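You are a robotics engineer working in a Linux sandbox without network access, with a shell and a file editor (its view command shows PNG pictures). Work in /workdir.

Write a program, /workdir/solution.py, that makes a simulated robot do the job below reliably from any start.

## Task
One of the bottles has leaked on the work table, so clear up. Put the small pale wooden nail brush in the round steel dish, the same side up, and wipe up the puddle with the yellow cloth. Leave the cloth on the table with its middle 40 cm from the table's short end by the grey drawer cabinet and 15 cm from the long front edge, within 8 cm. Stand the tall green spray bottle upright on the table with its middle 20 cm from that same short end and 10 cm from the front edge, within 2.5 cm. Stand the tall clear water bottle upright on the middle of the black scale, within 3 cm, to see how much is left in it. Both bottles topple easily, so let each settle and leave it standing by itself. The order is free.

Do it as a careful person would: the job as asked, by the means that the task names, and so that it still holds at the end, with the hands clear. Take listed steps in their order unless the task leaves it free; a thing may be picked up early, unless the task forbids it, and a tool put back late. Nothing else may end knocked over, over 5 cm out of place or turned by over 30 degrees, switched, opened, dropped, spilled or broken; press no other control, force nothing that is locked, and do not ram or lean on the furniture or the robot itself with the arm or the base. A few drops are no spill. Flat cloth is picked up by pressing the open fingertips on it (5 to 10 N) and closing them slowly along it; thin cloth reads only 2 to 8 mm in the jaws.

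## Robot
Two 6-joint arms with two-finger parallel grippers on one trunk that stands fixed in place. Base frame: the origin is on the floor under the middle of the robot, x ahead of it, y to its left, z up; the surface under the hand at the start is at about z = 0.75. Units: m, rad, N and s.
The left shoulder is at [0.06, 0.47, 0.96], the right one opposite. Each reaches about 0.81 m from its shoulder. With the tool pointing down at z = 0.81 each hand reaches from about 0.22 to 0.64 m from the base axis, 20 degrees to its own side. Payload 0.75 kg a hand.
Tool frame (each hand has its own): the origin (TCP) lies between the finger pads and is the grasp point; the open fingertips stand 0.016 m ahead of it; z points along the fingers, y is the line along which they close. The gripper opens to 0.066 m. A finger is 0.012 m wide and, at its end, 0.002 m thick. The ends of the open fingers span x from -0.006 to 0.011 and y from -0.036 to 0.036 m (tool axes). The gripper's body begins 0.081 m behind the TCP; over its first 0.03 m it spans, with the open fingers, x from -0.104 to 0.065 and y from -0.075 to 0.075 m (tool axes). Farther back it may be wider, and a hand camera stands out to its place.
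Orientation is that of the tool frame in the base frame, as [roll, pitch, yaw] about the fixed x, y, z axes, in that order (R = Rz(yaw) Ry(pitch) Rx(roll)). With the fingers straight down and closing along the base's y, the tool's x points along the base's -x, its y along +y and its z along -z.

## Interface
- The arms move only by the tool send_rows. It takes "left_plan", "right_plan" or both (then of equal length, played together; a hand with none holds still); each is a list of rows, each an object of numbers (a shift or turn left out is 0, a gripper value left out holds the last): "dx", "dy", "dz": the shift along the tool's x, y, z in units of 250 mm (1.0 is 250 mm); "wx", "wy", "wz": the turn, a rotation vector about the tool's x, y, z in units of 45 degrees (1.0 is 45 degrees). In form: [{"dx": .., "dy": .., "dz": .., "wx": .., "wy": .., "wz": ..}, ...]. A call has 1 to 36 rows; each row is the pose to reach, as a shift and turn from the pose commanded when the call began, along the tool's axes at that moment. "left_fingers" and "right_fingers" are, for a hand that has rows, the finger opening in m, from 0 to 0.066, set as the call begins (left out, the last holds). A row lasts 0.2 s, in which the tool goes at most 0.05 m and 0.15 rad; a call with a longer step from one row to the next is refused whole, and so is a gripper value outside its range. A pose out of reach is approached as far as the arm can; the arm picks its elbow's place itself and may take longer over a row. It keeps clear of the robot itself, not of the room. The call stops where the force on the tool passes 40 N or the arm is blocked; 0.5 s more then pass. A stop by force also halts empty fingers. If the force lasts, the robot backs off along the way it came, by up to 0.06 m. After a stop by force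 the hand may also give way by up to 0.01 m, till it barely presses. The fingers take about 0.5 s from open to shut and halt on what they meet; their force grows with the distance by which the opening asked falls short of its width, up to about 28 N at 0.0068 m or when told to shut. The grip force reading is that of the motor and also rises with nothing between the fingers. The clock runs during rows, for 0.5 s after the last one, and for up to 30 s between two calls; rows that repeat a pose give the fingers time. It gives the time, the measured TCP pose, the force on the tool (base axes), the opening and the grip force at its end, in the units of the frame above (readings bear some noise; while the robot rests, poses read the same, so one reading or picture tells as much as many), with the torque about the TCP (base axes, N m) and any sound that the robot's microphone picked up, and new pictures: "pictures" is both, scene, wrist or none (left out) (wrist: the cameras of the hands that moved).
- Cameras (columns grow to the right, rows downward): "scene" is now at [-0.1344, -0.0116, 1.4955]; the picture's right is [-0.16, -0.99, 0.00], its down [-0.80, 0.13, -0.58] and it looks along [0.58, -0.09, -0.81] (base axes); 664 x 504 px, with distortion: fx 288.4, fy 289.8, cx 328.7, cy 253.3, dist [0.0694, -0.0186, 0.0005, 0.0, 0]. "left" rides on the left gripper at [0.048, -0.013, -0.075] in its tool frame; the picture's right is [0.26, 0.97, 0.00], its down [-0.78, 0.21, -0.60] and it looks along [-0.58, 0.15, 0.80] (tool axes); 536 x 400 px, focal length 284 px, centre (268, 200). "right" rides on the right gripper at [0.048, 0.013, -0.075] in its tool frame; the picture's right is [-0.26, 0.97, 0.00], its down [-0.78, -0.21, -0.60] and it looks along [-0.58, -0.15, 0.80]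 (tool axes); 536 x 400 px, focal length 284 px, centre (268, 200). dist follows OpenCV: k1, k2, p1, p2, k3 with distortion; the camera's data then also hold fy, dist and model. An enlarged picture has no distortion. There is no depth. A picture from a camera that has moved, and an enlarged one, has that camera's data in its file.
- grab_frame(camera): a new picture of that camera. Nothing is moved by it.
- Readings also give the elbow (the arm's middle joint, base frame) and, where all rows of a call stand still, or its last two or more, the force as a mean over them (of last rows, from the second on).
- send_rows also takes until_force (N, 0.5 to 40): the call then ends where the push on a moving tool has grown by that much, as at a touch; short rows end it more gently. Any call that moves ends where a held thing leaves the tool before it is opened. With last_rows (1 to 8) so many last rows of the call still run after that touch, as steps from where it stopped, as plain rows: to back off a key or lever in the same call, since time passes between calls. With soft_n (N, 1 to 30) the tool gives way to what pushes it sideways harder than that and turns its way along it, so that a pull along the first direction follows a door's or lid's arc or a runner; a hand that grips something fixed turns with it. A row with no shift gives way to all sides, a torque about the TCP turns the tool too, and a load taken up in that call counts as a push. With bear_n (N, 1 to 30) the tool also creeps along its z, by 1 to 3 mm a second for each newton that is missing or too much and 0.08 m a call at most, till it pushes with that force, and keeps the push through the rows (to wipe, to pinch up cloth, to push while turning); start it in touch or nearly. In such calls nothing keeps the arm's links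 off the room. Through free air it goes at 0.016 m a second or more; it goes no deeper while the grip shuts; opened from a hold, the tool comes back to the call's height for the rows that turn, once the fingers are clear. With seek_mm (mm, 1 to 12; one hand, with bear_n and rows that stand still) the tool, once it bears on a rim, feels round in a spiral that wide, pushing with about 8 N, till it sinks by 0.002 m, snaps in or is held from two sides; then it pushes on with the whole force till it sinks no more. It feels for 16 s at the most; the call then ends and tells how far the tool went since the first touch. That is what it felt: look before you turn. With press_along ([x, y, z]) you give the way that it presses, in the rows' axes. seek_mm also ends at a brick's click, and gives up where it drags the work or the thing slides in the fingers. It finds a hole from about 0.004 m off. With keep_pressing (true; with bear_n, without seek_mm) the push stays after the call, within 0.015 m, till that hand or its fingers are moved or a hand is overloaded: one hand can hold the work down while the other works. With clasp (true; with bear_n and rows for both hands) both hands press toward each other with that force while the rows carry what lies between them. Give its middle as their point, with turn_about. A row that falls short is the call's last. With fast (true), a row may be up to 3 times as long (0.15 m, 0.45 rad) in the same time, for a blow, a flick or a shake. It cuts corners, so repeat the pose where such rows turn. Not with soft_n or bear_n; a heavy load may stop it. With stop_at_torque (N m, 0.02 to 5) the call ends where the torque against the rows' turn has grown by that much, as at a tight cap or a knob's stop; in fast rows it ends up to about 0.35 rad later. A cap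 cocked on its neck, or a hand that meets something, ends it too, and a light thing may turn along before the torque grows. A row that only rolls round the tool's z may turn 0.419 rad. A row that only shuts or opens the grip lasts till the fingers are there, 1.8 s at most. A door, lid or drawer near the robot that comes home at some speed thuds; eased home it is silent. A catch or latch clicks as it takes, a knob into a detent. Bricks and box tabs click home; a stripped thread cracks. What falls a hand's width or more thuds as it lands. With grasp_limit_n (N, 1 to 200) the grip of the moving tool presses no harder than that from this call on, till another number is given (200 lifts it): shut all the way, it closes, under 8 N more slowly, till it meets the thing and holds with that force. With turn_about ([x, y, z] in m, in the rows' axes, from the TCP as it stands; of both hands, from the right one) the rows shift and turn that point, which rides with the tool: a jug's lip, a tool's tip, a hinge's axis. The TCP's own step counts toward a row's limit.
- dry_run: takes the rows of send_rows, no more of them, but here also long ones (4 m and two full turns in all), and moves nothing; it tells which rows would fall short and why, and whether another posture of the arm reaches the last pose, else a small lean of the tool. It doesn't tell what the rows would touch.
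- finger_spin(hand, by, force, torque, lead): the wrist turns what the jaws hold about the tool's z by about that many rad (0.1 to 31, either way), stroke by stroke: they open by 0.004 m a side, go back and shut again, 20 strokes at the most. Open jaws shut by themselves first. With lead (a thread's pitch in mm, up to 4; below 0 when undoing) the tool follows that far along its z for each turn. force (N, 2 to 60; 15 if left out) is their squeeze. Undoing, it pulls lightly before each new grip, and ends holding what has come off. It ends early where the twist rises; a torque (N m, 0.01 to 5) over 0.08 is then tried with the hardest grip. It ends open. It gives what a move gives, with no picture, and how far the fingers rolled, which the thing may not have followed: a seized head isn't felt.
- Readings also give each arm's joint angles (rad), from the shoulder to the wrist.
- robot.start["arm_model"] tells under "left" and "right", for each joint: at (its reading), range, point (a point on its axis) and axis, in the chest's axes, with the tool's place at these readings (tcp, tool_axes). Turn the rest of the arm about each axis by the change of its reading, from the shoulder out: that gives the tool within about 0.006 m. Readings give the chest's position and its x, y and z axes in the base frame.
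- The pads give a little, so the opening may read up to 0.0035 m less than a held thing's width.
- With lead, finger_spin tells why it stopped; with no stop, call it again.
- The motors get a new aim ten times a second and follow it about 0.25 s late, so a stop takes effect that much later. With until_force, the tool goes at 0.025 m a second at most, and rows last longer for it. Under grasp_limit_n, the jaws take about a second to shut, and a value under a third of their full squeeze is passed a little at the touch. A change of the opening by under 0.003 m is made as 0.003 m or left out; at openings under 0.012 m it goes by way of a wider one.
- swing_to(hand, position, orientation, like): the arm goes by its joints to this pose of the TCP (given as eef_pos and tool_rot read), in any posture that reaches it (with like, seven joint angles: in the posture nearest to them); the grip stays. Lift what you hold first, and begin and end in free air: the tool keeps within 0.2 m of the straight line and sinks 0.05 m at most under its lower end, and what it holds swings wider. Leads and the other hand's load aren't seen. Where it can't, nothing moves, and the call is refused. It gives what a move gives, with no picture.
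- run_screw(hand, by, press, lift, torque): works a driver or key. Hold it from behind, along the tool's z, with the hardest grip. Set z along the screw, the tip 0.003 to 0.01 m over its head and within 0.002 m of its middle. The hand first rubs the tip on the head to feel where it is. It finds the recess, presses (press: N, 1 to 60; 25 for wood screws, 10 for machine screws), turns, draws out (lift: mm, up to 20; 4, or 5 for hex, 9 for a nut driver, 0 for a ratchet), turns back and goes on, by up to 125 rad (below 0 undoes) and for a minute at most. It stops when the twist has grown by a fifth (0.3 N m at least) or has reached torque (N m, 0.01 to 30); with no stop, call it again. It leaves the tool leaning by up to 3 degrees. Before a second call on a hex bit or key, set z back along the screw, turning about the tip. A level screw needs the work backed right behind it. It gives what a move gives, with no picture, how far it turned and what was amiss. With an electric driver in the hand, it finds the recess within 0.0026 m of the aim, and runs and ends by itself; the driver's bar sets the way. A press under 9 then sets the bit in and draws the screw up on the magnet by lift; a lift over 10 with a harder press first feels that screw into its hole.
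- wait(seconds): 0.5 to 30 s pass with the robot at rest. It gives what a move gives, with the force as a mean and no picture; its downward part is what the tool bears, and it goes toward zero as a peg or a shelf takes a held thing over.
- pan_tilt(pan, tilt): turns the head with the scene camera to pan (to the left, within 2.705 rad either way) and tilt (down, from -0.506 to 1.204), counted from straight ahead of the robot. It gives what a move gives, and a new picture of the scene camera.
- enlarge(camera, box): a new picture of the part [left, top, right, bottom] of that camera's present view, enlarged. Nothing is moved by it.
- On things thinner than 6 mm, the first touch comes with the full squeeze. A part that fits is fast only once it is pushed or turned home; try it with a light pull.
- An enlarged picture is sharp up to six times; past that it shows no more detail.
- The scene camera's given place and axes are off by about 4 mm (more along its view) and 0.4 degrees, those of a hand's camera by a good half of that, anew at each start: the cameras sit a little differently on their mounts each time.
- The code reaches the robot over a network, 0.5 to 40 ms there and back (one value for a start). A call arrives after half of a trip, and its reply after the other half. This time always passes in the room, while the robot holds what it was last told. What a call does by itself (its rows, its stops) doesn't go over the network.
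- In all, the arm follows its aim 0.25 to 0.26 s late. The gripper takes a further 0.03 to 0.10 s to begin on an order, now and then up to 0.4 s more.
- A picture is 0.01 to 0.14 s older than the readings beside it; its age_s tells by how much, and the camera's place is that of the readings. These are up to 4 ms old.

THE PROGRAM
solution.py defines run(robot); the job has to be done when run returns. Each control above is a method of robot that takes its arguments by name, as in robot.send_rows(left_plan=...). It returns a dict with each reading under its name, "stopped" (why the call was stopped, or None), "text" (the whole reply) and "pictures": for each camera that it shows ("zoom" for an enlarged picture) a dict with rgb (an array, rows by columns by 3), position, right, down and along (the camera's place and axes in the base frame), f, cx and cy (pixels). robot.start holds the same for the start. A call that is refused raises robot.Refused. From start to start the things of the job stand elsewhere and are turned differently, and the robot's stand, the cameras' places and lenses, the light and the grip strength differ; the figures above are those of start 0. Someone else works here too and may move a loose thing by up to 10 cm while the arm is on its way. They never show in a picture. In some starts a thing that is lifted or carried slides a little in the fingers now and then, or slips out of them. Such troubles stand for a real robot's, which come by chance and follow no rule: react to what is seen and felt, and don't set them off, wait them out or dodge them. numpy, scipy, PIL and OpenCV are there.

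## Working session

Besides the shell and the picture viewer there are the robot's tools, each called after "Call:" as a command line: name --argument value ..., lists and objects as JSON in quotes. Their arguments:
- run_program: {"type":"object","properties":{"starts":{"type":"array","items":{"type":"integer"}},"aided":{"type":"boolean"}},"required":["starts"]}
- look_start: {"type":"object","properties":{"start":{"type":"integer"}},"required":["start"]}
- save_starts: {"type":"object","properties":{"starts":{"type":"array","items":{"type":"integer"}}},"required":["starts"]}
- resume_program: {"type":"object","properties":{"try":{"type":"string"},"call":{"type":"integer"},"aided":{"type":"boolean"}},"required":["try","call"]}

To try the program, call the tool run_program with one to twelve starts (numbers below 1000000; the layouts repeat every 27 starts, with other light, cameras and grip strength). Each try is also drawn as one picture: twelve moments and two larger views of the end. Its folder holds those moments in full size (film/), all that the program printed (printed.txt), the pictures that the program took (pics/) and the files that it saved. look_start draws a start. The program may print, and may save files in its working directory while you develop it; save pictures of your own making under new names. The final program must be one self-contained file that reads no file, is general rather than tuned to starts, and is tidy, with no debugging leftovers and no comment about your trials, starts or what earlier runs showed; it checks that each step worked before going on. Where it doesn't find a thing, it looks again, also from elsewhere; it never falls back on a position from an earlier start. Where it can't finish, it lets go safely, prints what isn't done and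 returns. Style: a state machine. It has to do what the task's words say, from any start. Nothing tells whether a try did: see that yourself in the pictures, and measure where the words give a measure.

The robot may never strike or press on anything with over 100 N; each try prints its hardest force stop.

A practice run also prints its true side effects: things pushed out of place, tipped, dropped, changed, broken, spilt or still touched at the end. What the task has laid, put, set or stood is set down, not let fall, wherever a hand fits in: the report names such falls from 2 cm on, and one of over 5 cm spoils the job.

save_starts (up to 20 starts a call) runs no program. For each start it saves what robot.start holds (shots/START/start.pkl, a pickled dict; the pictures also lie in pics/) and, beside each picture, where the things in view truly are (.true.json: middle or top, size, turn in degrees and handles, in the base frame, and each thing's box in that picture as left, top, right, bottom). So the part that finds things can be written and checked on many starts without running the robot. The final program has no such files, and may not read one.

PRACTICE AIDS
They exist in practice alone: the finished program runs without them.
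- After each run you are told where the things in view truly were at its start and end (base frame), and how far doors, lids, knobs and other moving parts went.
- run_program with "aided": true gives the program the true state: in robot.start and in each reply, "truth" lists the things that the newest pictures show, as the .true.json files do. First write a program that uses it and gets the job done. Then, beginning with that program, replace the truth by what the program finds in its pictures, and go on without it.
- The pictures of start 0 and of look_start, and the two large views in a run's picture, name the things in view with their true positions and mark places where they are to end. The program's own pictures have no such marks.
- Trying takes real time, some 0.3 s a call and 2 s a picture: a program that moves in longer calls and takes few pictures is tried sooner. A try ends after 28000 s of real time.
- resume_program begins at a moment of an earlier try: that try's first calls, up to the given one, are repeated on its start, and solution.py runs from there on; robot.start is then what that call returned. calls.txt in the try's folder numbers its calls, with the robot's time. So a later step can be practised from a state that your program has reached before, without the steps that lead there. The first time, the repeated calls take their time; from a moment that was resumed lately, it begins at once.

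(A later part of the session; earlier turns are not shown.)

```bash
cd /workdir && ls && wc -l src/*.py && cat src/1_geometry.py src/2_vision.py
```

```text
exp
pics
runs
shots
solution.py
src
start0
tools
v
  207 src/1_geometry.py
  303 src/2_vision.py
  212 src/3_arm.py
  137 src/4_plan.py
  393 src/5_job.py
 1252 total
"""Clears up after a leaked bottle.

The water bottle goes on the scale, the brush in the dish and the spray bottle to its place by
the table's corner; then the puddle is wiped up and the cloth is laid down.

All places are in the base frame as the head camera sees it. The arms' readings are too rough for
that frame, so each hand finds its own pose by matching the grain of the table top.
"""
from collections import Counter
from contextlib import suppress
from dataclasses import dataclass, replace
from functools import cached_property
from itertools import islice, product

import cv2
import numpy as np
from scipy.optimize import least_squares, minimize
from scipy.spatial.transform import Rotation

TABLE_Z = 0.75
DECK_FRONT, DECK_Z = 0.18, 0.83         # the robot's own deck, on which the arms stand
UP = np.array([0.0, 0.0, 1.0])


# ------------------------------------------------------------------------------------ geometry

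def turn(vector):
    return Rotation.from_rotvec(vector).as_matrix()


def turn_vector(matrix):
    return Rotation.from_matrix(matrix).as_rotvec()


def about_z(angle):
    c, s = np.cos(angle), np.sin(angle)
    return np.array([[c, -s, 0.0], [s, c, 0.0], [0.0, 0.0, 1.0]])


def direction(angle):
    return np.array([np.cos(angle), np.sin(angle), 0.0])


def bearing(vector):
    return np.arctan2(vector[1], vector[0])


def wrapped(angle):
    return (angle + np.pi) % (2 * np.pi) - np.pi


def apart(a, b):
    """The level distance between points."""
    return np.linalg.norm(np.asarray(a)[..., :2] - np.asarray(b)[..., :2], axis=-1)


def at_height(point, z):
    return np.array([point[0], point[1], z])


@dataclass(frozen=True)
class Pose:
    p: np.ndarray
    R: np.ndarray

    @staticmethod
    def of_tool(point, heading, lean=0.0):
        """Fingers down, the hand's camera facing `heading`, the fingers tipped that way by `lean`."""
        return Pose(np.asarray(point, float),
                    about_z(heading) @ turn([0.0, -lean, 0.0]) @ np.diag([-1.0, 1.0, -1.0]))

    @property
    def heading(self):
        return wrapped(bearing(self.R[:, 1]) - np.pi / 2)

    def raised(self, height):
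        return Pose(self.p + height * UP, self.R)

    def toward(self, other, part):
        return Pose(self.p + part * (other.p - self.p),
                    self.R @ turn(part * turn_vector(self.R.T @ other.R)))

    def steps_to(self, other, length, angle):
        return int(np.ceil(max(np.linalg.norm(other.p - self.p) / length,
                               np.linalg.norm(turn_vector(self.R.T @ other.R)) / angle, 1)))


def in_steps(path, length, angle):
    """The poses along a path, the first left out, at most `length` and `angle` apart."""
    poses = []
    for a, b in zip(path, path[1:]):
        count = a.steps_to(b, length, angle)
        poses += [a.toward(b, (i + 1) / count) for i in range(count)]
    return poses


def box(x0, x1, half_width, z0, z1):
    return np.array(list(product((x0, x1), (-half_width, half_width), (z0, z1))))


def rings(*levels, x=0.0):
    """Points on level ellipses, each given as (height, half length, half width)."""
    angles = np.arange(20) * np.pi / 10
    return np.array([[x + a * np.cos(t), b * np.sin(t), z] for z, a, b in levels for t in angles])


def slab(half_length, half_width, radius, z0, z1):
    """Points on a block with rounded upright edges."""
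    centres = np.array([half_length - radius, half_width - radius, 0.0])
    return np.array([np.sign(direction(t)) * centres + radius * direction(t) + z * UP
                     for t in (np.arange(16) + 0.5) * np.pi / 8 for z in (z0, z1)])


# -------------------------------------------------------------------------------------- things

@dataclass(frozen=True, eq=False)
class Kind:
    """A thing's shape, about the middle of its foot and with its length along x."""
    name: str
    parts: tuple                # (colour, points of a convex part): what is seen of it
    bulk: np.ndarray            # points all over it: what others must keep clear of
    half_size: tuple            # of its outline from above: length, width
    symmetry: int = 1           # how many turns look alike; 0 if it is round
    grip: tuple = None          # the point that it is held by
    grip_width: float = 0.0
    opening: float = 0.066      # of the fingers, to go round it
    lift: float = 0.0           # of its foot over the table while it is carried
    seat: float = 0.0           # the height at which it bears another thing


WATER = Kind(
    'water bottle',
    parts=(('yellow', rings((0.2, 0.016, 0.016), (0.2135, 0.016, 0.016))),),
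    bulk=rings(*[(z, 0.032, 0.032) for z in np.arange(0.0, 0.16, 0.025)],
               (0.175, 0.024, 0.024), (0.195, 0.016, 0.016), (0.216, 0.016, 0.016)),
    half_size=(0.033, 0.033), symmetry=0, grip=(0.0, 0.0, 0.205), grip_width=0.029, lift=0.036)
SPRAY = Kind(
    'spray bottle',
    parts=(('green', rings((0.003, 0.037, 0.025), (0.09, 0.039, 0.026), (0.14, 0.015, 0.014),
                           (0.16, 0.013, 0.013), x=0.009)),
           ('orange', rings((0.16, 0.016, 0.016), (0.181, 0.016, 0.016), x=0.009)),
           ('orange', box(-0.05, -0.036, 0.008, 0.207, 0.224)),
           ('orange', box(-0.036, -0.027, 0.006, 0.16, 0.198)),
           ('white', np.vstack([box(-0.036, 0.025, 0.012, 0.196, 0.225),
                                box(0.025, 0.048, 0.011, 0.185, 0.205)]))),
    bulk=np.vstack([rings(*[(z, 0.039, 0.026) for z in np.arange(0.0, 0.13, 0.025)], x=0.009),
                    rings(*[(z, 0.05, 0.017) for z in (0.155, 0.18, 0.2, 0.225)])]),
    half_size=(0.05, 0.026), grip=(0.009, 0.0, 0.207), grip_width=0.024, lift=0.022)
BRUSH = Kind(
    'brush',
    parts=(('pale', np.vstack([slab(0.0465, 0.0175, 0.012, 0.02, 0.029),
                               slab(0.042, 0.0135, 0.009, 0.018, 0.034)])),),
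    bulk=np.vstack([slab(half, 0.018, 0.005, 0.0, 0.034) for half in (0.0475, 0.025, 0.005)]),
    half_size=(0.048, 0.018), symmetry=2, grip=(0.0, 0.0, 0.025), grip_width=0.035,
    opening=0.056, lift=0.06)
SCALE = Kind(
    'scale',
    parts=(('black', slab(0.108, 0.083, 0.015, 0.015, 0.018)),),
    bulk=np.array(list(product(np.linspace(-0.11, 0.11, 9), np.linspace(-0.085, 0.085, 7), [0.018]))),
    half_size=(0.11, 0.085), symmetry=2, seat=0.018)
DISH = Kind(
    'dish',
    parts=(),
    bulk=rings((0.0, 0.062, 0.062), (0.042, 0.075, 0.075)),
    half_size=(0.075, 0.075), symmetry=0, seat=0.014)
CLOTH = Kind(
    'cloth',
    parts=(),
    bulk=np.zeros((0, 3)),
    half_size=(0.07, 0.07), symmetry=0, grip=(0.0, 0.0, 0.018), lift=0.15)
DISH_RIM = 0.042
PAN_OFFSET = 0.012              # from the scale's middle toward its pan's, away from the display


@dataclass(frozen=True)
class Thing:
    kind: Kind
    foot: np.ndarray
    yaw: float = 0.0

    def placed(self, points):
        return self.foot + np.asarray(points) @ about_z(self.yaw).T

    @property
    def bulk(self):
        return self.placed(self.kind.bulk)

    def gaps(self, points):
        """How far points lie outside its outline, seen from above."""
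        length, width = self.kind.half_size
        x, y, _ = ((points - self.foot) @ about_z(self.yaw)).T
        return np.hypot(np.maximum(np.abs(x) - length + width, 0.0), y) - width


@dataclass(frozen=True)
class Table:
    """The table's frame: its front corner by the cabinet, and the way from there to its back."""
    corner: np.ndarray
    inward: float

    def spot(self, from_end, from_front):
        return self.corner + about_z(self.inward) @ [from_front, -from_end, 0.0]

    def from_front(self, points):
        return (points - self.corner) @ direction(self.inward)


# -------------------------------------------------------------------------------------- vision

# hue in degrees, saturation and value, each from and to
COLOURS = {
    'yellow': ((49, 70), (135, 255), (90, 255)),
    'orange': ((26, 49), (135, 255), (110, 255)),
    'green': ((115, 175), (90, 255), (30, 255)),
    'white': ((-30, 330), (0, 70), (135, 255)),
    'pale': ((31, 110), (18, 108), (125, 255)),
    'cloth': ((50, 80), (85, 190), (70, 255)),
    'black': ((120, 290), (0, 140), (1, 70)),
    'reddish': ((-30, 30), (35, 255), (1, 255)),
    'wood': ((-12, 27), (95, 255), (65, 255)),
}


class Grid:
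    """A level raster over the table: rows run toward the robot, columns to its right."""
    FAR, NEAR, LEFT, RIGHT = 0.82, 0.12, 0.60, -0.56

    def __init__(self, cell):
        self.cell = cell
        self.shape = (round((self.FAR - self.NEAR) / cell), round((self.LEFT - self.RIGHT) / cell))

    def points(self, rows, columns, z=TABLE_Z):
        x, y = self.FAR - self.cell * np.asarray(rows), self.LEFT - self.cell * np.asarray(columns)
        return np.stack([x, y, np.full_like(x, z)], axis=-1)

    def plane(self, z=TABLE_Z):
        return self.points(*np.indices(self.shape), z)


FINE, COARSE = Grid(0.001), Grid(0.002)


class View:
    """A picture without distortion, and where it was taken from. Black stands for hidden."""

    def __init__(self, rgb, position, axes, focal, centre):
        self.rgb, self.position, self.axes, self.focal, self.centre = rgb, position, axes, focal, centre
        self.masks = {}

    @staticmethod
    def of(picture):
        return View(np.maximum(picture['rgb'], 1), np.array(picture['position']),
                    np.array([picture['right'], picture['down'], picture['along']]),
                    picture['f'], np.array([picture['cx'], picture['cy']]) - 0.5)

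    @staticmethod
    def joined(tiles, focal=900.0, size=(1700, 700)):
        """One view out of enlarged parts of the head camera's, without the robot's deck."""
        centre = np.array([size[0] / 2, size[1] * 0.68])
        rgb = np.zeros((size[1], size[0], 3), np.uint8)
        for tile in tiles:
            scale = focal / tile.focal
            cv2.warpAffine(tile.rgb, np.c_[scale * np.eye(2), centre - scale * tile.centre], size,
                           rgb, cv2.INTER_LINEAR, cv2.BORDER_TRANSPARENT)
        view = View(rgb, tiles[0].position, tiles[0].axes, focal, centre)
        rgb[view.on_plane(np.indices(size).T, DECK_Z)[..., 0] < DECK_FRONT + 0.004] = 0
        return view

    def moved(self, rotation, shift):
        return View(self.rgb, self.position + shift, self.axes @ rotation.T, self.focal, self.centre)

    def without(self, things):
        rgb = self.rgb.copy()
        for thing in things:
            hull = self.outline(thing.bulk)
            cv2.fillConvexPoly(rgb, hull, (0, 0, 0), cv2.LINE_8, 4)
            cv2.polylines(rgb, [hull], True, (0, 0, 0), 7, cv2.LINE_8, 4)
        return View(rgb, self.position, self.axes, self.focal, self.centre)

    def project(self, points):
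        q = (np.asarray(points) - self.position) @ self.axes.T
        return self.centre + self.focal * q[..., :2] / np.maximum(q[..., 2:], 0.01)

    def outline(self, points):
        """The hull of some points, in sixteenths of a pixel."""
        return cv2.convexHull(np.int32(16 * np.clip(self.project(points), -1500, 2000)))[:, 0]

    def on_plane(self, pixels, z):
        rays = (np.asarray(pixels, float) - self.centre) / self.focal @ self.axes[:2] + self.axes[2]
        return self.position + rays * (z - self.position[2]) / np.minimum(rays[..., 2:], -0.01)

    def sample(self, image, points):
        return cv2.remap(image, self.project(points).astype(np.float32), None, cv2.INTER_LINEAR)

    @cached_property
    def shown(self):
        return cv2.erode(np.uint8(self.rgb.all(axis=2)), np.ones((5, 5)))

    @cached_property
    def smooth(self):
        return cv2.GaussianBlur(np.float32(self.rgb), (0, 0), 0.7)

    @cached_property
    def hsv(self):
        hsv = cv2.cvtColor(self.smooth, cv2.COLOR_RGB2HSV)
        hsv[..., 0] = (hsv[..., 0] + 30) % 360 - 30
        hsv[..., 1] *= 255
        return hsv

    def mask(self, colour, blur=0.0):
        if (colour, blur) not in self.masks:
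            mask = cv2.inRange(self.hsv, *zip(*COLOURS[colour])) & self.shown
            self.masks[colour, blur] = cv2.GaussianBlur(np.float32(mask), (0, 0), blur) if blur else mask
        return self.masks[colour, blur]

    @cached_property
    def grain(self):
        """Landmarks on the bare table top: their places and their descriptors."""
        plane = FINE.plane()
        grey = cv2.cvtColor(self.sample(self.rgb, plane), cv2.COLOR_RGB2GRAY)
        grey = cv2.createCLAHE(2.0, (12, 12)).apply(grey)
        bare = cv2.morphologyEx(self.sample(self.mask('reddish'), plane), cv2.MORPH_CLOSE, disc(7))
        marks, descriptors = cv2.SIFT_create(contrastThreshold=0.01).detectAndCompute(
            grey, cv2.erode(bare, disc(9)))
        columns, rows = np.array([mark.pt for mark in marks]).reshape(-1, 2).T
        return FINE.points(rows, columns), descriptors


def disc(size):
    return cv2.getStructuringElement(cv2.MORPH_ELLIPSE, (size, size))


def blobs(mask, thinnest):
    """A mask for each connected part of a mask, the largest first."""
    _, labels, stats, _ = cv2.connectedComponentsWithStats(
        cv2.morphologyEx(np.uint8(mask), cv2.MORPH_OPEN, disc(thinnest)))
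    for label in 1 + np.argsort(-stats[1:, cv2.CC_STAT_AREA]):
        yield np.uint8(labels == label)


def likeness(view, thing):
    """How well a thing's parts, drawn into the view, overlap the colours there: 0 to 1."""
    parts = sorted(((colour, thing.placed(points)) for colour, points in thing.kind.parts),
                   key=lambda part: -np.linalg.norm(part[1].mean(axis=0) - view.position))
    outlines = [(colour, view.outline(points)) for colour, points in parts]
    total = weight = 0.0
    for colour in dict(outlines):
        own = np.vstack([hull for c, hull in outlines if c == colour]) // 16
        low = np.clip(own.min(axis=0) - 12, 0, view.rgb.shape[1::-1])
        high = np.clip(own.max(axis=0) + 12, 0, view.rgb.shape[1::-1])
        if (high - low).min() < 16:
            continue
        drawn = np.zeros((high - low)[::-1], np.uint8)
        for c, hull in outlines:
            cv2.fillConvexPoly(drawn, np.int32(hull - 16 * low), int(c == colour), cv2.LINE_8, 4)
        window = np.s_[low[1]:high[1], low[0]:high[0]]
        seen = view.mask(colour, 1.5)[window]
        whole, area = np.count_nonzero(drawn), np.count_nonzero(drawn & view.shown[window])
        shared = float((drawn * seen).sum())
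        total += np.sqrt(whole) * shared / (max(area, 0.6 * whole, 1) + float(seen.sum()) - shared)
        weight += np.sqrt(whole)
    return total / max(weight, 1.0)


def fitted(view, guess):
    """The likeness and the thing, shifted and turned from a guess till it fits the view best."""
    steps = np.diag([0.008, 0.008, 0.15])[:3 if guess.kind.symmetry else 2]

    def varied(x):
        dx, dy, spin = x @ steps
        return Thing(guess.kind, guess.foot + [dx, dy, 0.0], guess.yaw + spin)

    x = np.zeros(len(steps))
    for size in (1.0, -0.4):
        simplex = x + size * np.vstack([0 * x, np.eye(len(x))])
        x = minimize(lambda v: -likeness(view, varied(v)), x, method='Nelder-Mead',
                     options={'initial_simplex': simplex, 'xatol': 0.03, 'fatol': 1.0}).x
    return likeness(view, varied(x)), varied(x)


def find_thing(view, kind, support=None):
    """The best fit of a kind of thing to the blobs of its first colour, or None.

    It stands on `support` where its place in the view allows that, else on the table."""
    colour, points = kind.parts[0]
    middle = (points.min(axis=0) + points.max(axis=0)) / 2
    yaws = np.arange(0.0, 2 * np.pi / kind.symmetry, np.pi / 8) if kind.symmetry else [0.0]
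    guesses = []
    for blob in islice(blobs(view.mask(colour), 7), 10):
        pixel = np.argwhere(blob).mean(axis=0)[::-1]
        floor = TABLE_Z + (support.kind.seat if support else 0.0)
        if support and support.gaps(view.on_plane(pixel, floor + middle[2])) > -0.01:
            floor = TABLE_Z
        spot = at_height(view.on_plane(pixel, floor + middle[2]), floor)
        guesses += [Thing(kind, spot - about_z(yaw) @ at_height(middle, 0.0), yaw) for yaw in yaws]
    guesses.sort(key=lambda guess: -likeness(view, guess))
    score, thing = max((fitted(view, guess) for guess in guesses[:4]),
                       key=lambda fit: fit[0], default=(0.0, None))
    trace('find', kind.name, score)
    return thing if score >= 0.5 else None


def find_dish(view):
    """The dish, by the circle of its rim, or None."""
    plane = COARSE.plane(TABLE_Z + DISH_RIM)
    top = cv2.GaussianBlur(view.sample(view.smooth, plane), (0, 0), 0.7)
    shown = np.float32(cv2.erode(view.sample(view.shown, plane), disc(5)))
    slope = cv2.Sobel(top, -1, 1, 0) + 1j * cv2.Sobel(top, -1, 0, 1)
    edges = shown * (slope ** 2).sum(axis=2) / ((np.abs(slope) ** 2).sum(axis=2) + 70.0 ** 2)
    radius = DISH.half_size[0] / COARSE.cell
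    span = np.arange(-round(radius) - 4, round(radius) + 5)
    offsets = span[None, :] + 1j * span[:, None]
    ring = np.exp(-0.5 * (np.abs(offsets) - radius) ** 2)
    ring /= ring.sum()
    rim = ring * np.exp(2j * np.angle(offsets))

    def summed(image, kernel):
        return cv2.filter2D(np.float32(image), -1, np.float32(kernel), borderType=cv2.BORDER_CONSTANT)

    score = (summed(edges.real, rim.real) + summed(edges.imag, rim.imag)) / np.maximum(summed(shown, ring), 0.7)
    row, column = np.unravel_index(score.argmax(), score.shape)
    trace('find', 'dish', score.max())
    return Thing(DISH, COARSE.points(row, column)) if score.max() >= 0.45 else None


def find_cloth(view):
    """The points of the table that the cloth covers, or None."""
    top = view.sample(view.mask('cloth'), COARSE.plane(TABLE_Z + 0.005))
    blob = next(blobs(cv2.morphologyEx(top, cv2.MORPH_CLOSE, disc(3)), 7), None)
    if blob is None or blob.sum() * COARSE.cell ** 2 < 0.003:
        return None
    return COARSE.points(*np.nonzero(blob))


def find_liquid(view):
    """The points of each wet spot, the largest first: sharply greyer than the wood around it."""
    plane = FINE.plane()
    greyness = view.sample(view.smooth[..., 2] / (view.smooth[..., 0] + 1), plane)
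    wood, shown = view.sample(view.mask('wood'), plane) > 0, view.sample(view.shown, plane) > 0
    if not wood.any():
        return []
    wet = (view.sample(view.mask('reddish'), plane) > 0) & (greyness > np.median(greyness[wood]) + 0.19)
    spots = []
    for blob in islice(blobs(wet, 6), 60):
        around = (cv2.dilate(blob, disc(11)) > cv2.dilate(blob, disc(5))) & shown
        if not around.any() or wood[around].mean() < 0.7:
            continue
        if np.median(greyness[blob > 0]) - np.median(greyness[around]) > 0.18:
            spots.append(FINE.points(*np.nonzero(blob)))
    return spots


def find_edge(view, inside, outward, length):
    """Where the table ends and the grey of the room begins, going from a point on the table in
    about the direction `outward`: a point on the edge and the direction square to it, or None."""
    red, blue = view.smooth[..., 0], view.smooth[..., 2]
    grey = np.float32((blue > 0.88 * red) & (blue > 40))
    reach = np.arange(0.0, 0.4, 0.001)[:, None, None]
    along = np.linspace(-length / 2, length / 2, 120)[None, :, None]
    angles = outward + np.radians(np.arange(-8.0, 8.1, 0.25))
    shares = np.array([view.sample(grey, inside + reach * direction(angle)
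                                   + along * direction(angle + np.pi / 2)).mean(axis=1) for angle in angles])
    rise = shares[:, 4:] - shares[:, :-4]
    trace('edge', rise.max())
    clear = rise.max(axis=0) > 0.33
    if not clear.any():
        return None
    first = clear.argmax()
    nearest = rise[:, first:first + 6]
    row, column = np.unravel_index(nearest.argmax(), nearest.shape)
    return inside + reach[first + column + 2].item() * direction(angles[row]), angles[row]


def uncovered(before, now):
    """Whether a place that something covered in one view is bare in a later one."""
    plane = COARSE.plane()
    covered = before.sample(before.shown & ~before.mask('reddish'), plane)
    blob = next(blobs(covered & now.sample(now.mask('wood'), plane), 5), None)
    trace('uncovered', 0 if blob is None else blob.sum() * COARSE.cell ** 2 * 1e4)
    return blob is not None and blob.sum() * COARSE.cell ** 2 > 0.0006


def locate_camera(view, chart):
    """A hand camera's view, moved so that it agrees with the head camera's, or None."""
    (seen, descriptors), (known, known_descriptors) = view.grain, chart.grain
    if min(len(seen), len(known)) < 25:
        return None
    pairs = np.array([(a.queryIdx, a.trainIdx)
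                      for a, b in cv2.BFMatcher().knnMatch(descriptors, known_descriptors, k=2)
                      if a.distance < 0.85 * b.distance], int).reshape(-1, 2)
    pairs = pairs[apart(seen[pairs[:, 0]], known[pairs[:, 1]]) < 0.07]
    if len(pairs) < 25:
        return None
    pixels, points = view.project(seen[pairs[:, 0]]), known[pairs[:, 1]]
    _, agree = cv2.findHomography(points[:, :2].copy(), pixels, cv2.RANSAC, 2.0)
    if agree is None or agree.sum() < 25:
        return None
    pixels, points = pixels[agree[:, 0] > 0], points[agree[:, 0] > 0]

    def misfit(x):
        return np.r_[(view.moved(turn(x[:3]), x[3:]).project(points) - pixels).ravel(),
                     x[:3] / 0.03, x[3:] / 0.005]

    x = least_squares(misfit, np.zeros(6), loss='soft_l1', f_scale=0.5).x
    trace('marks', len(points))
    if np.linalg.norm(x[:3]) > 0.17 or np.linalg.norm(x[3:]) > 0.03:
        return None
    return view.moved(turn(x[:3]), x[3:])
```

```bash
cd /workdir && cat src/3_arm.py src/4_plan.py
```

```text
# --------------------------------------------------------------------------------------- robot

TRAVEL_Z = 1.05                 # the fingertips pass over both bottles at this height of the tool
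FREE, SLOW, GENTLE = (0.04, 0.12), (0.015, 0.08), (0.012, 0.07)     # shift and turn in one row


class Trouble(Exception):
    """A step has not worked. The job goes on from a fresh look at the table."""


class Link:
    """The robot's controls, and its newest readings."""

    def __init__(self, robot):
        self.robot, self.readings = robot, dict(robot.start)

    def __call__(self, control, **arguments):
        try:
            reply = getattr(self.robot, control)(**arguments)
        except self.robot.Refused as refusal:
            raise Trouble(f'{control} was refused: {refusal}') from refusal
        self.readings.update(reply)
        return reply


class Head:
    """The head camera, turned to the table once and for all."""
    STRIPS = ((0.18, 0.62), (-0.2, 0.22), (-0.56, -0.16))

    def __init__(self, link):
        self.link = link
        self.whole = View.of(link('pan_tilt', pan=0.0, tilt=0.95)['pictures']['scene'])

    def look(self):
        tiles = []
        for strip in self.STRIPS:
            pixels = self.whole.project(list(product((0.19, 0.86), strip, [TABLE_Z])))
            corners = np.clip([pixels.min(axis=0), pixels.max(axis=0)], 0, self.whole.rgb.shape[1::-1])
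            reply = self.link('enlarge', camera='scene', box=[int(c) for c in corners.ravel()])
            tiles.append(View.of(reply['pictures']['zoom']))
        return View.joined(tiles)


class Arm:
    """One arm. Poses are true ones: the readings with their measured error taken off."""
    UPPER_ARM, FOREARM, HAND, THICKNESS = 0.3058, 0.3001, 0.1997, 0.04
    # lowest and highest corners, in the tool's axes: fingertips, fingers, gripper body
    BOXES = np.array([[[-0.008, -0.036, -0.03], [0.012, 0.036, 0.016]],
                      [[-0.02, -0.06, -0.081], [0.02, 0.06, -0.03]],
                      [[-0.104, -0.075, -0.2], [0.065, 0.075, -0.078]]])

    def __init__(self, link, side):
        self.link, self.side = link, side
        self.shoulder = np.add(link.readings['chest position'], link.readings['arm_model'][side]['point'][1])
        self.rest = Pose.of_tool([0.33, 0.44 * np.sign(self.shoulder[1]), 1.12], 0.0)
        self.error = np.zeros((2, 3))       # turn and shift, in axes that swing with the arm

    # where it is

    @property
    def gap(self):
        return self.link.readings[f'{self.side}_finger_gap']

    @property
    def reading(self):
        return Pose(np.array(self.link.readings[f'{self.side}_eef_pos']),
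                    Rotation.from_euler('xyz', self.link.readings[f'{self.side}_tool_rot']).as_matrix())

    @property
    def pose(self):
        return self.with_error(self.reading, 1)

    def swing(self, pose):
        return bearing(pose.p - self.shoulder)

    def with_error(self, pose, sign):
        twist, shift = sign * self.error @ about_z(self.swing(pose)).T
        return Pose(pose.p + shift, turn(twist) @ pose.R)

    def look(self, chart):
        """The hand camera's view and whether the grain was matched, which renews the error."""
        raw = View.of(self.link('grab_frame', camera=self.side)['pictures'][self.side])
        read, pose = self.reading, self.pose
        rotation = pose.R @ read.R.T
        view = raw.moved(rotation, pose.p + rotation @ (raw.position - read.p) - raw.position)
        located = locate_camera(view, chart)
        if located:
            view, rotation = located, located.axes.T @ raw.axes
            shift = view.position + rotation @ (read.p - raw.position) - read.p
            self.error = np.array([turn_vector(rotation), shift]) @ about_z(self.swing(read))
        trace('look', self.side, located is not None, np.degrees(self.error[0]), self.error[1] * 1e3)
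        return view, located is not None

    # what it can do

    def wrist(self, pose):
        return pose.p - self.HAND * pose.R[:, 2]

    def elbow(self, pose):
        """Where the elbow is with the tool at this pose, or None if that is out of reach."""
        span = self.wrist(pose) - self.shoulder
        length = np.linalg.norm(span)
        if not 0.2 < length < 0.593:
            return None
        rise = np.arcsin(span[2] / length) + np.arccos(
            (self.UPPER_ARM ** 2 + length ** 2 - self.FOREARM ** 2) / (2 * self.UPPER_ARM * length))
        upper_arm = self.UPPER_ARM * (np.cos(rise) * direction(bearing(span)) + np.sin(rise) * UP)
        bend = np.arccos((span - upper_arm) @ pose.R[:, 2] / self.FOREARM)
        roll = wrapped(pose.heading - bearing(span))
        return self.shoulder + upper_arm if rise > 0.19 and 0.3 < bend < 2.1 and abs(roll) < 2.6 else None

    def strain(self, pose):
        """A cost for being stretched out, leaning, and rolled away from the arm's own direction."""
        stretch = np.linalg.norm(self.wrist(pose) - self.shoulder)
        return (12 * max(stretch - 0.55, 0.0) + 0.6 * np.arccos(min(-pose.R[2, 2], 1.0))
                + 0.1 * wrapped(pose.heading - self.swing(pose)) ** 2)

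    def drawn_in(self, pose):
        """The pose, moved level toward the shoulder as far as it must to be well in reach."""
        span = self.wrist(pose) - self.shoulder
        most = np.sqrt(max(0.575 ** 2 - span[2] ** 2, 0.0))
        return Pose(pose.p - max(np.hypot(*span[:2]) - most, 0.0) * direction(bearing(span)), pose.R)

    def over(self, pose):
        """The pose drawn back along the fingers to the travelling height."""
        back = max(TRAVEL_Z - pose.p[2], 0.0) / pose.R[2, 2]
        return self.drawn_in(Pose(pose.p + back * pose.R[:, 2], pose.R))

    def clearance(self, pose, points):
        """The least distance of the hand and the arm from some points; -1 if out of reach."""
        elbow = self.elbow(pose)
        if elbow is None:
            return -1.0
        local = ((points - pose.p) @ pose.R)[:, None]
        outside = np.maximum(np.maximum(self.BOXES[:, 0] - local, local - self.BOXES[:, 1]), 0.0)
        least = np.sqrt((outside ** 2).sum(axis=2).min())
        for end in (self.shoulder, self.wrist(pose)):
            link = end - elbow
            part = np.clip((points - elbow) @ link / (link @ link), 0.0, 1.0)
            least = min(least, np.linalg.norm(points - elbow - part[:, None] * link, axis=1).min() - self.THICKNESS)
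        return least

    # moving

    def send(self, rows, fingers=None, **options):
        if fingers is not None:
            options[f'{self.side}_fingers'] = fingers
        reply = self.link('send_rows', **{f'{self.side}_plan': rows}, **options)
        if reply['stopped']:
            raise Trouble(f'the {self.side} arm was stopped: {reply["stopped"]}')

    def follow(self, poses, **options):
        """Goes through poses, one in each row."""
        for first in range(0, len(poses), 36):
            start = self.reading
            rows = []
            for pose in poses[first:first + 36]:
                aim = self.with_error(pose, -1)
                row = np.r_[(aim.p - start.p) @ start.R / 0.25, turn_vector(start.R.T @ aim.R) / (np.pi / 4)]
                rows.append(dict(zip(('dx', 'dy', 'dz', 'wx', 'wy', 'wz'), map(float, row))))
            if 'bear_n' in options:
                options['press_along'] = [float(c) for c in -UP @ start.R]
            self.send(rows, **options)
        trace('at', self.side, self.pose.p, (self.pose.p - poses[-1].p) * 1e3, self.gap)

    def move(self, *path, pace=FREE, **options):
        self.follow(in_steps([self.pose, *path], *pace) + [path[-1]], **options)

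    def glide(self, goal):
        """Moves with a soft start and end, for a load that swings or topples."""
        start = self.pose
        count = start.steps_to(goal, *GENTLE) + 2
        self.follow([start.toward(goal, (1 - np.cos(np.pi * (i + 1) / count)) / 2) for i in range(count)])

    def settle_at(self, goal, tolerance=0.002):
        """Moves, and then makes up for what the soft joints have left."""
        for _ in range(5):
            self.move(goal, pace=SLOW)
            if np.linalg.norm(self.pose.p - goal.p) < tolerance:
                break
        if np.linalg.norm(self.pose.p - goal.p) > tolerance + 0.008:
            raise Trouble(f'the {self.side} hand does not get to its place')

    def stay(self, seconds, **options):
        self.follow([self.pose] * round(seconds / 0.2), **options)

    def touch_down(self, force):
        """Sinks till the tool, or what it holds, bears on something."""
        for seconds in (3.0, 1.6, 1.6, 1.6, 1.6):
            height = self.pose.p[2]
            self.stay(seconds, bear_n=force)
            if height - self.pose.p[2] < 0.001:
                return
        raise Trouble(f'the {self.side} hand finds nothing to bear on')

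    def rise(self):
        """Goes up to the travelling height: straight up as far as the arm reaches."""
        pose = self.pose
        if pose.p[2] < TRAVEL_Z - 0.02:
            heights = np.linspace(0.0, TRAVEL_Z - pose.p[2], int((TRAVEL_Z - pose.p[2]) / 0.03) + 2)
            self.move(*[self.drawn_in(pose.raised(height)) for height in heights[1:]])

    def travel(self, goal, **options):
        """Goes to a high pose by a way over everything on the table."""
        self.rise()
        self.move(*[self.drawn_in(pose) for pose in in_steps([self.pose, goal], 0.035, 0.11)], **options)

    def park(self):
        if np.linalg.norm(self.pose.p - self.rest.p) > 0.05:
            self.travel(self.rest)


# ------------------------------------------------------------------------------------ planning

DECK_EDGE = np.array([[DECK_FRONT, y, DECK_Z] for y in np.arange(-0.6, 0.6, 0.015)])
MARGINS = (0.03, 0.018, 0.008)          # room left to other things: the widest that can be had
LEANS = (0.0, 0.15, -0.15, 0.3, -0.3, 0.45, -0.45)
PINCH_Z = TABLE_Z + CLOTH.grip[2]


@dataclass(frozen=True)
class Move:
    """How a thing gets somewhere: the tool's poses as it takes it, carries it and lets it go."""
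    arm: Arm
    thing: Thing
    goal: Thing
    grasp: Pose
    route: list
    release: Pose
    cost: float


def obstacles(things):
    return np.vstack([DECK_EDGE] + [thing.bulk for thing in things])


def way_down(arm, grasp):
    """The poses on the way to a grasp: high up, where the hand looks, just short of it, at it."""
    short = Pose(grasp.p - 0.045 * grasp.R[:, 2], grasp.R)
    looking = arm.drawn_in(Pose(grasp.p - 0.065 * grasp.R[:, 2] - 0.02 * direction(grasp.heading), grasp.R))
    return [arm.over(looking), looking, short, grasp]


def is_clear(arm, path, points, margin):
    return (all(arm.elbow(pose) is not None for pose in path)
            and all(arm.clearance(pose, points) >= margin for pose in in_steps(path, 0.03, 0.2)))


def carried(thing, grasp, pose):
    """Where a thing that was taken at `grasp` is with the tool at `pose`."""
    spin = pose.heading - grasp.heading
    return Thing(thing.kind, pose.p + about_z(spin) @ (thing.foot - grasp.p), thing.yaw + spin)


def find_route(arm, thing, grasp, release, others, margin):
    """A level way for a held thing, straight or by one corner, clear of the others; or None."""
    height = TABLE_Z + thing.kind.lift + thing.kind.grip[2]
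    start, end = (Pose(at_height(pose.p, height), pose.R) for pose in (grasp, release))
    if thing.kind is CLOTH:
        start = arm.drawn_in(start)
    points = obstacles(others)
    in_the_way = points[points[:, 2] > TABLE_Z + min(thing.kind.lift - 0.015, 0.045)]
    in_the_way = in_the_way[in_the_way[:, 0] > DECK_FRONT]

    def room(pose):
        return carried(thing, grasp, pose).gaps(in_the_way).min(initial=1.0)

    needed = min(margin, room(start) - 0.002, room(end) - 0.002)
    if room(end) < 0.005 and thing.kind is not CLOTH:
        return None
    halfway = start.toward(end, 0.5)
    corners = [Pose(halfway.p + size * direction(angle), halfway.R)
               for size in (0.04, 0.08, 0.13) for angle in np.arange(8) * np.pi / 4]
    for route in [[start, end]] + [[start, corner, end] for corner in corners]:
        if (all(room(pose) >= needed for pose in in_steps(route, 0.015, 0.2))
                and is_clear(arm, [grasp, *route, release], points, margin)):
            return route
    return None


def plan_move(arms, thing, foot, others, margins=MARGINS):
    """The easiest way for either arm to take a thing and stand it at `foot`, or None."""
    kind = thing.kind
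    headings = thing.yaw + np.arange(0.0, 2 * np.pi, np.pi if kind.symmetry else np.pi / 6)
    options = []
    for arm, heading, lean in product(arms, headings, LEANS):
        grasp = Pose.of_tool(thing.placed(kind.grip), heading, lean)
        if arm.elbow(grasp) is None:
            continue
        for spin in np.arange(-9, 10) * 0.3:
            goal = Thing(kind, foot, thing.yaw + spin)
            release = Pose(goal.placed(kind.grip), about_z(spin) @ grasp.R)
            if arm.elbow(release) is not None:
                cost = arm.strain(grasp) + arm.strain(release) + 0.15 * abs(spin)
                options.append(Move(arm, thing, goal, grasp, [], release, cost))
    options.sort(key=lambda move: move.cost)
    points = obstacles(others)
    for margin in margins:
        approachable, routes_tried = {}, 0
        for move in options:
            arm, key = move.arm, id(move.grasp)
            if key not in approachable:
                approachable[key] = is_clear(arm, way_down(arm, move.grasp), points, margin)
            if not approachable[key] or not is_clear(arm, way_down(arm, move.release), points, margin):
                continue
            route = find_route(arm, thing, move.grasp, move.release, others, margin)
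            if route:
                return replace(move, route=route, cost=move.cost + 20 * (MARGINS[0] - margin))
            routes_tried += 1
            if routes_tried == 25:
                break
    return None


def free_spots(chart, table, puddle):
    """Places on the bare table with room for a thing to stand, and a cost for being wet."""
    plane = COARSE.plane()
    bare = cv2.morphologyEx(chart.sample(chart.mask('reddish'), plane), cv2.MORPH_CLOSE, disc(5))
    roomy = cv2.distanceTransform(bare, cv2.DIST_L2, 5) * COARSE.cell > 0.05
    spots = plane[::12, ::12][roomy[::12, ::12]]
    spots = spots[table.from_front(spots) > 0.07]
    return [(spot, 30 * max(0.055 - apart(spot, puddle).min(initial=1.0), 0.0)) for spot in spots]


def plan_wipe(arms, cloth, wet, goal, others):
    """A pinch on the cloth, and the way to carry it to where it wipes the wet place; or None."""
    middle = cloth[apart(cloth, cloth.mean(axis=0)).argmin()]
    points = obstacles(others)
    stroke_ends = [at_height(point, PINCH_Z) for point in (*wet, goal)]
    for margin, arm in product(MARGINS, arms):
        swing = bearing(middle - arm.shoulder)
        nearer = [cloth[apart(cloth, middle - back * direction(swing)).argmin()] for back in (0.0, 0.02, 0.035)]
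        pinches = [Pose.of_tool(at_height(point, PINCH_Z), swing + roll, lean)
                   for point, roll, lean in product(nearer, (0.0, 0.5, -0.5, 1.0, -1.0), LEANS)]
        pinches.sort(key=lambda pose: arm.strain(pose) + 8 * apart(pose.p, middle))
        pinch = next((pose for pose in pinches if is_clear(arm, way_down(arm, pose), points, margin)), None)
        if pinch is None:
            continue
        thing = Thing(CLOTH, at_height(pinch.p, TABLE_Z))
        wipes = [Pose.of_tool(stroke_ends[0], heading, lean)
                 for heading, lean in product(np.arange(-8, 8) * np.pi / 8, LEANS)]
        for wipe in sorted(wipes, key=arm.strain):
            if all(arm.clearance(Pose(end, wipe.R), points) >= margin for end in stroke_ends):
                route = find_route(arm, thing, pinch, wipe, others, margin)
                if route:
                    return Move(arm, thing, Thing(CLOTH, goal), pinch, route, wipe, 0.0)
    return None
```

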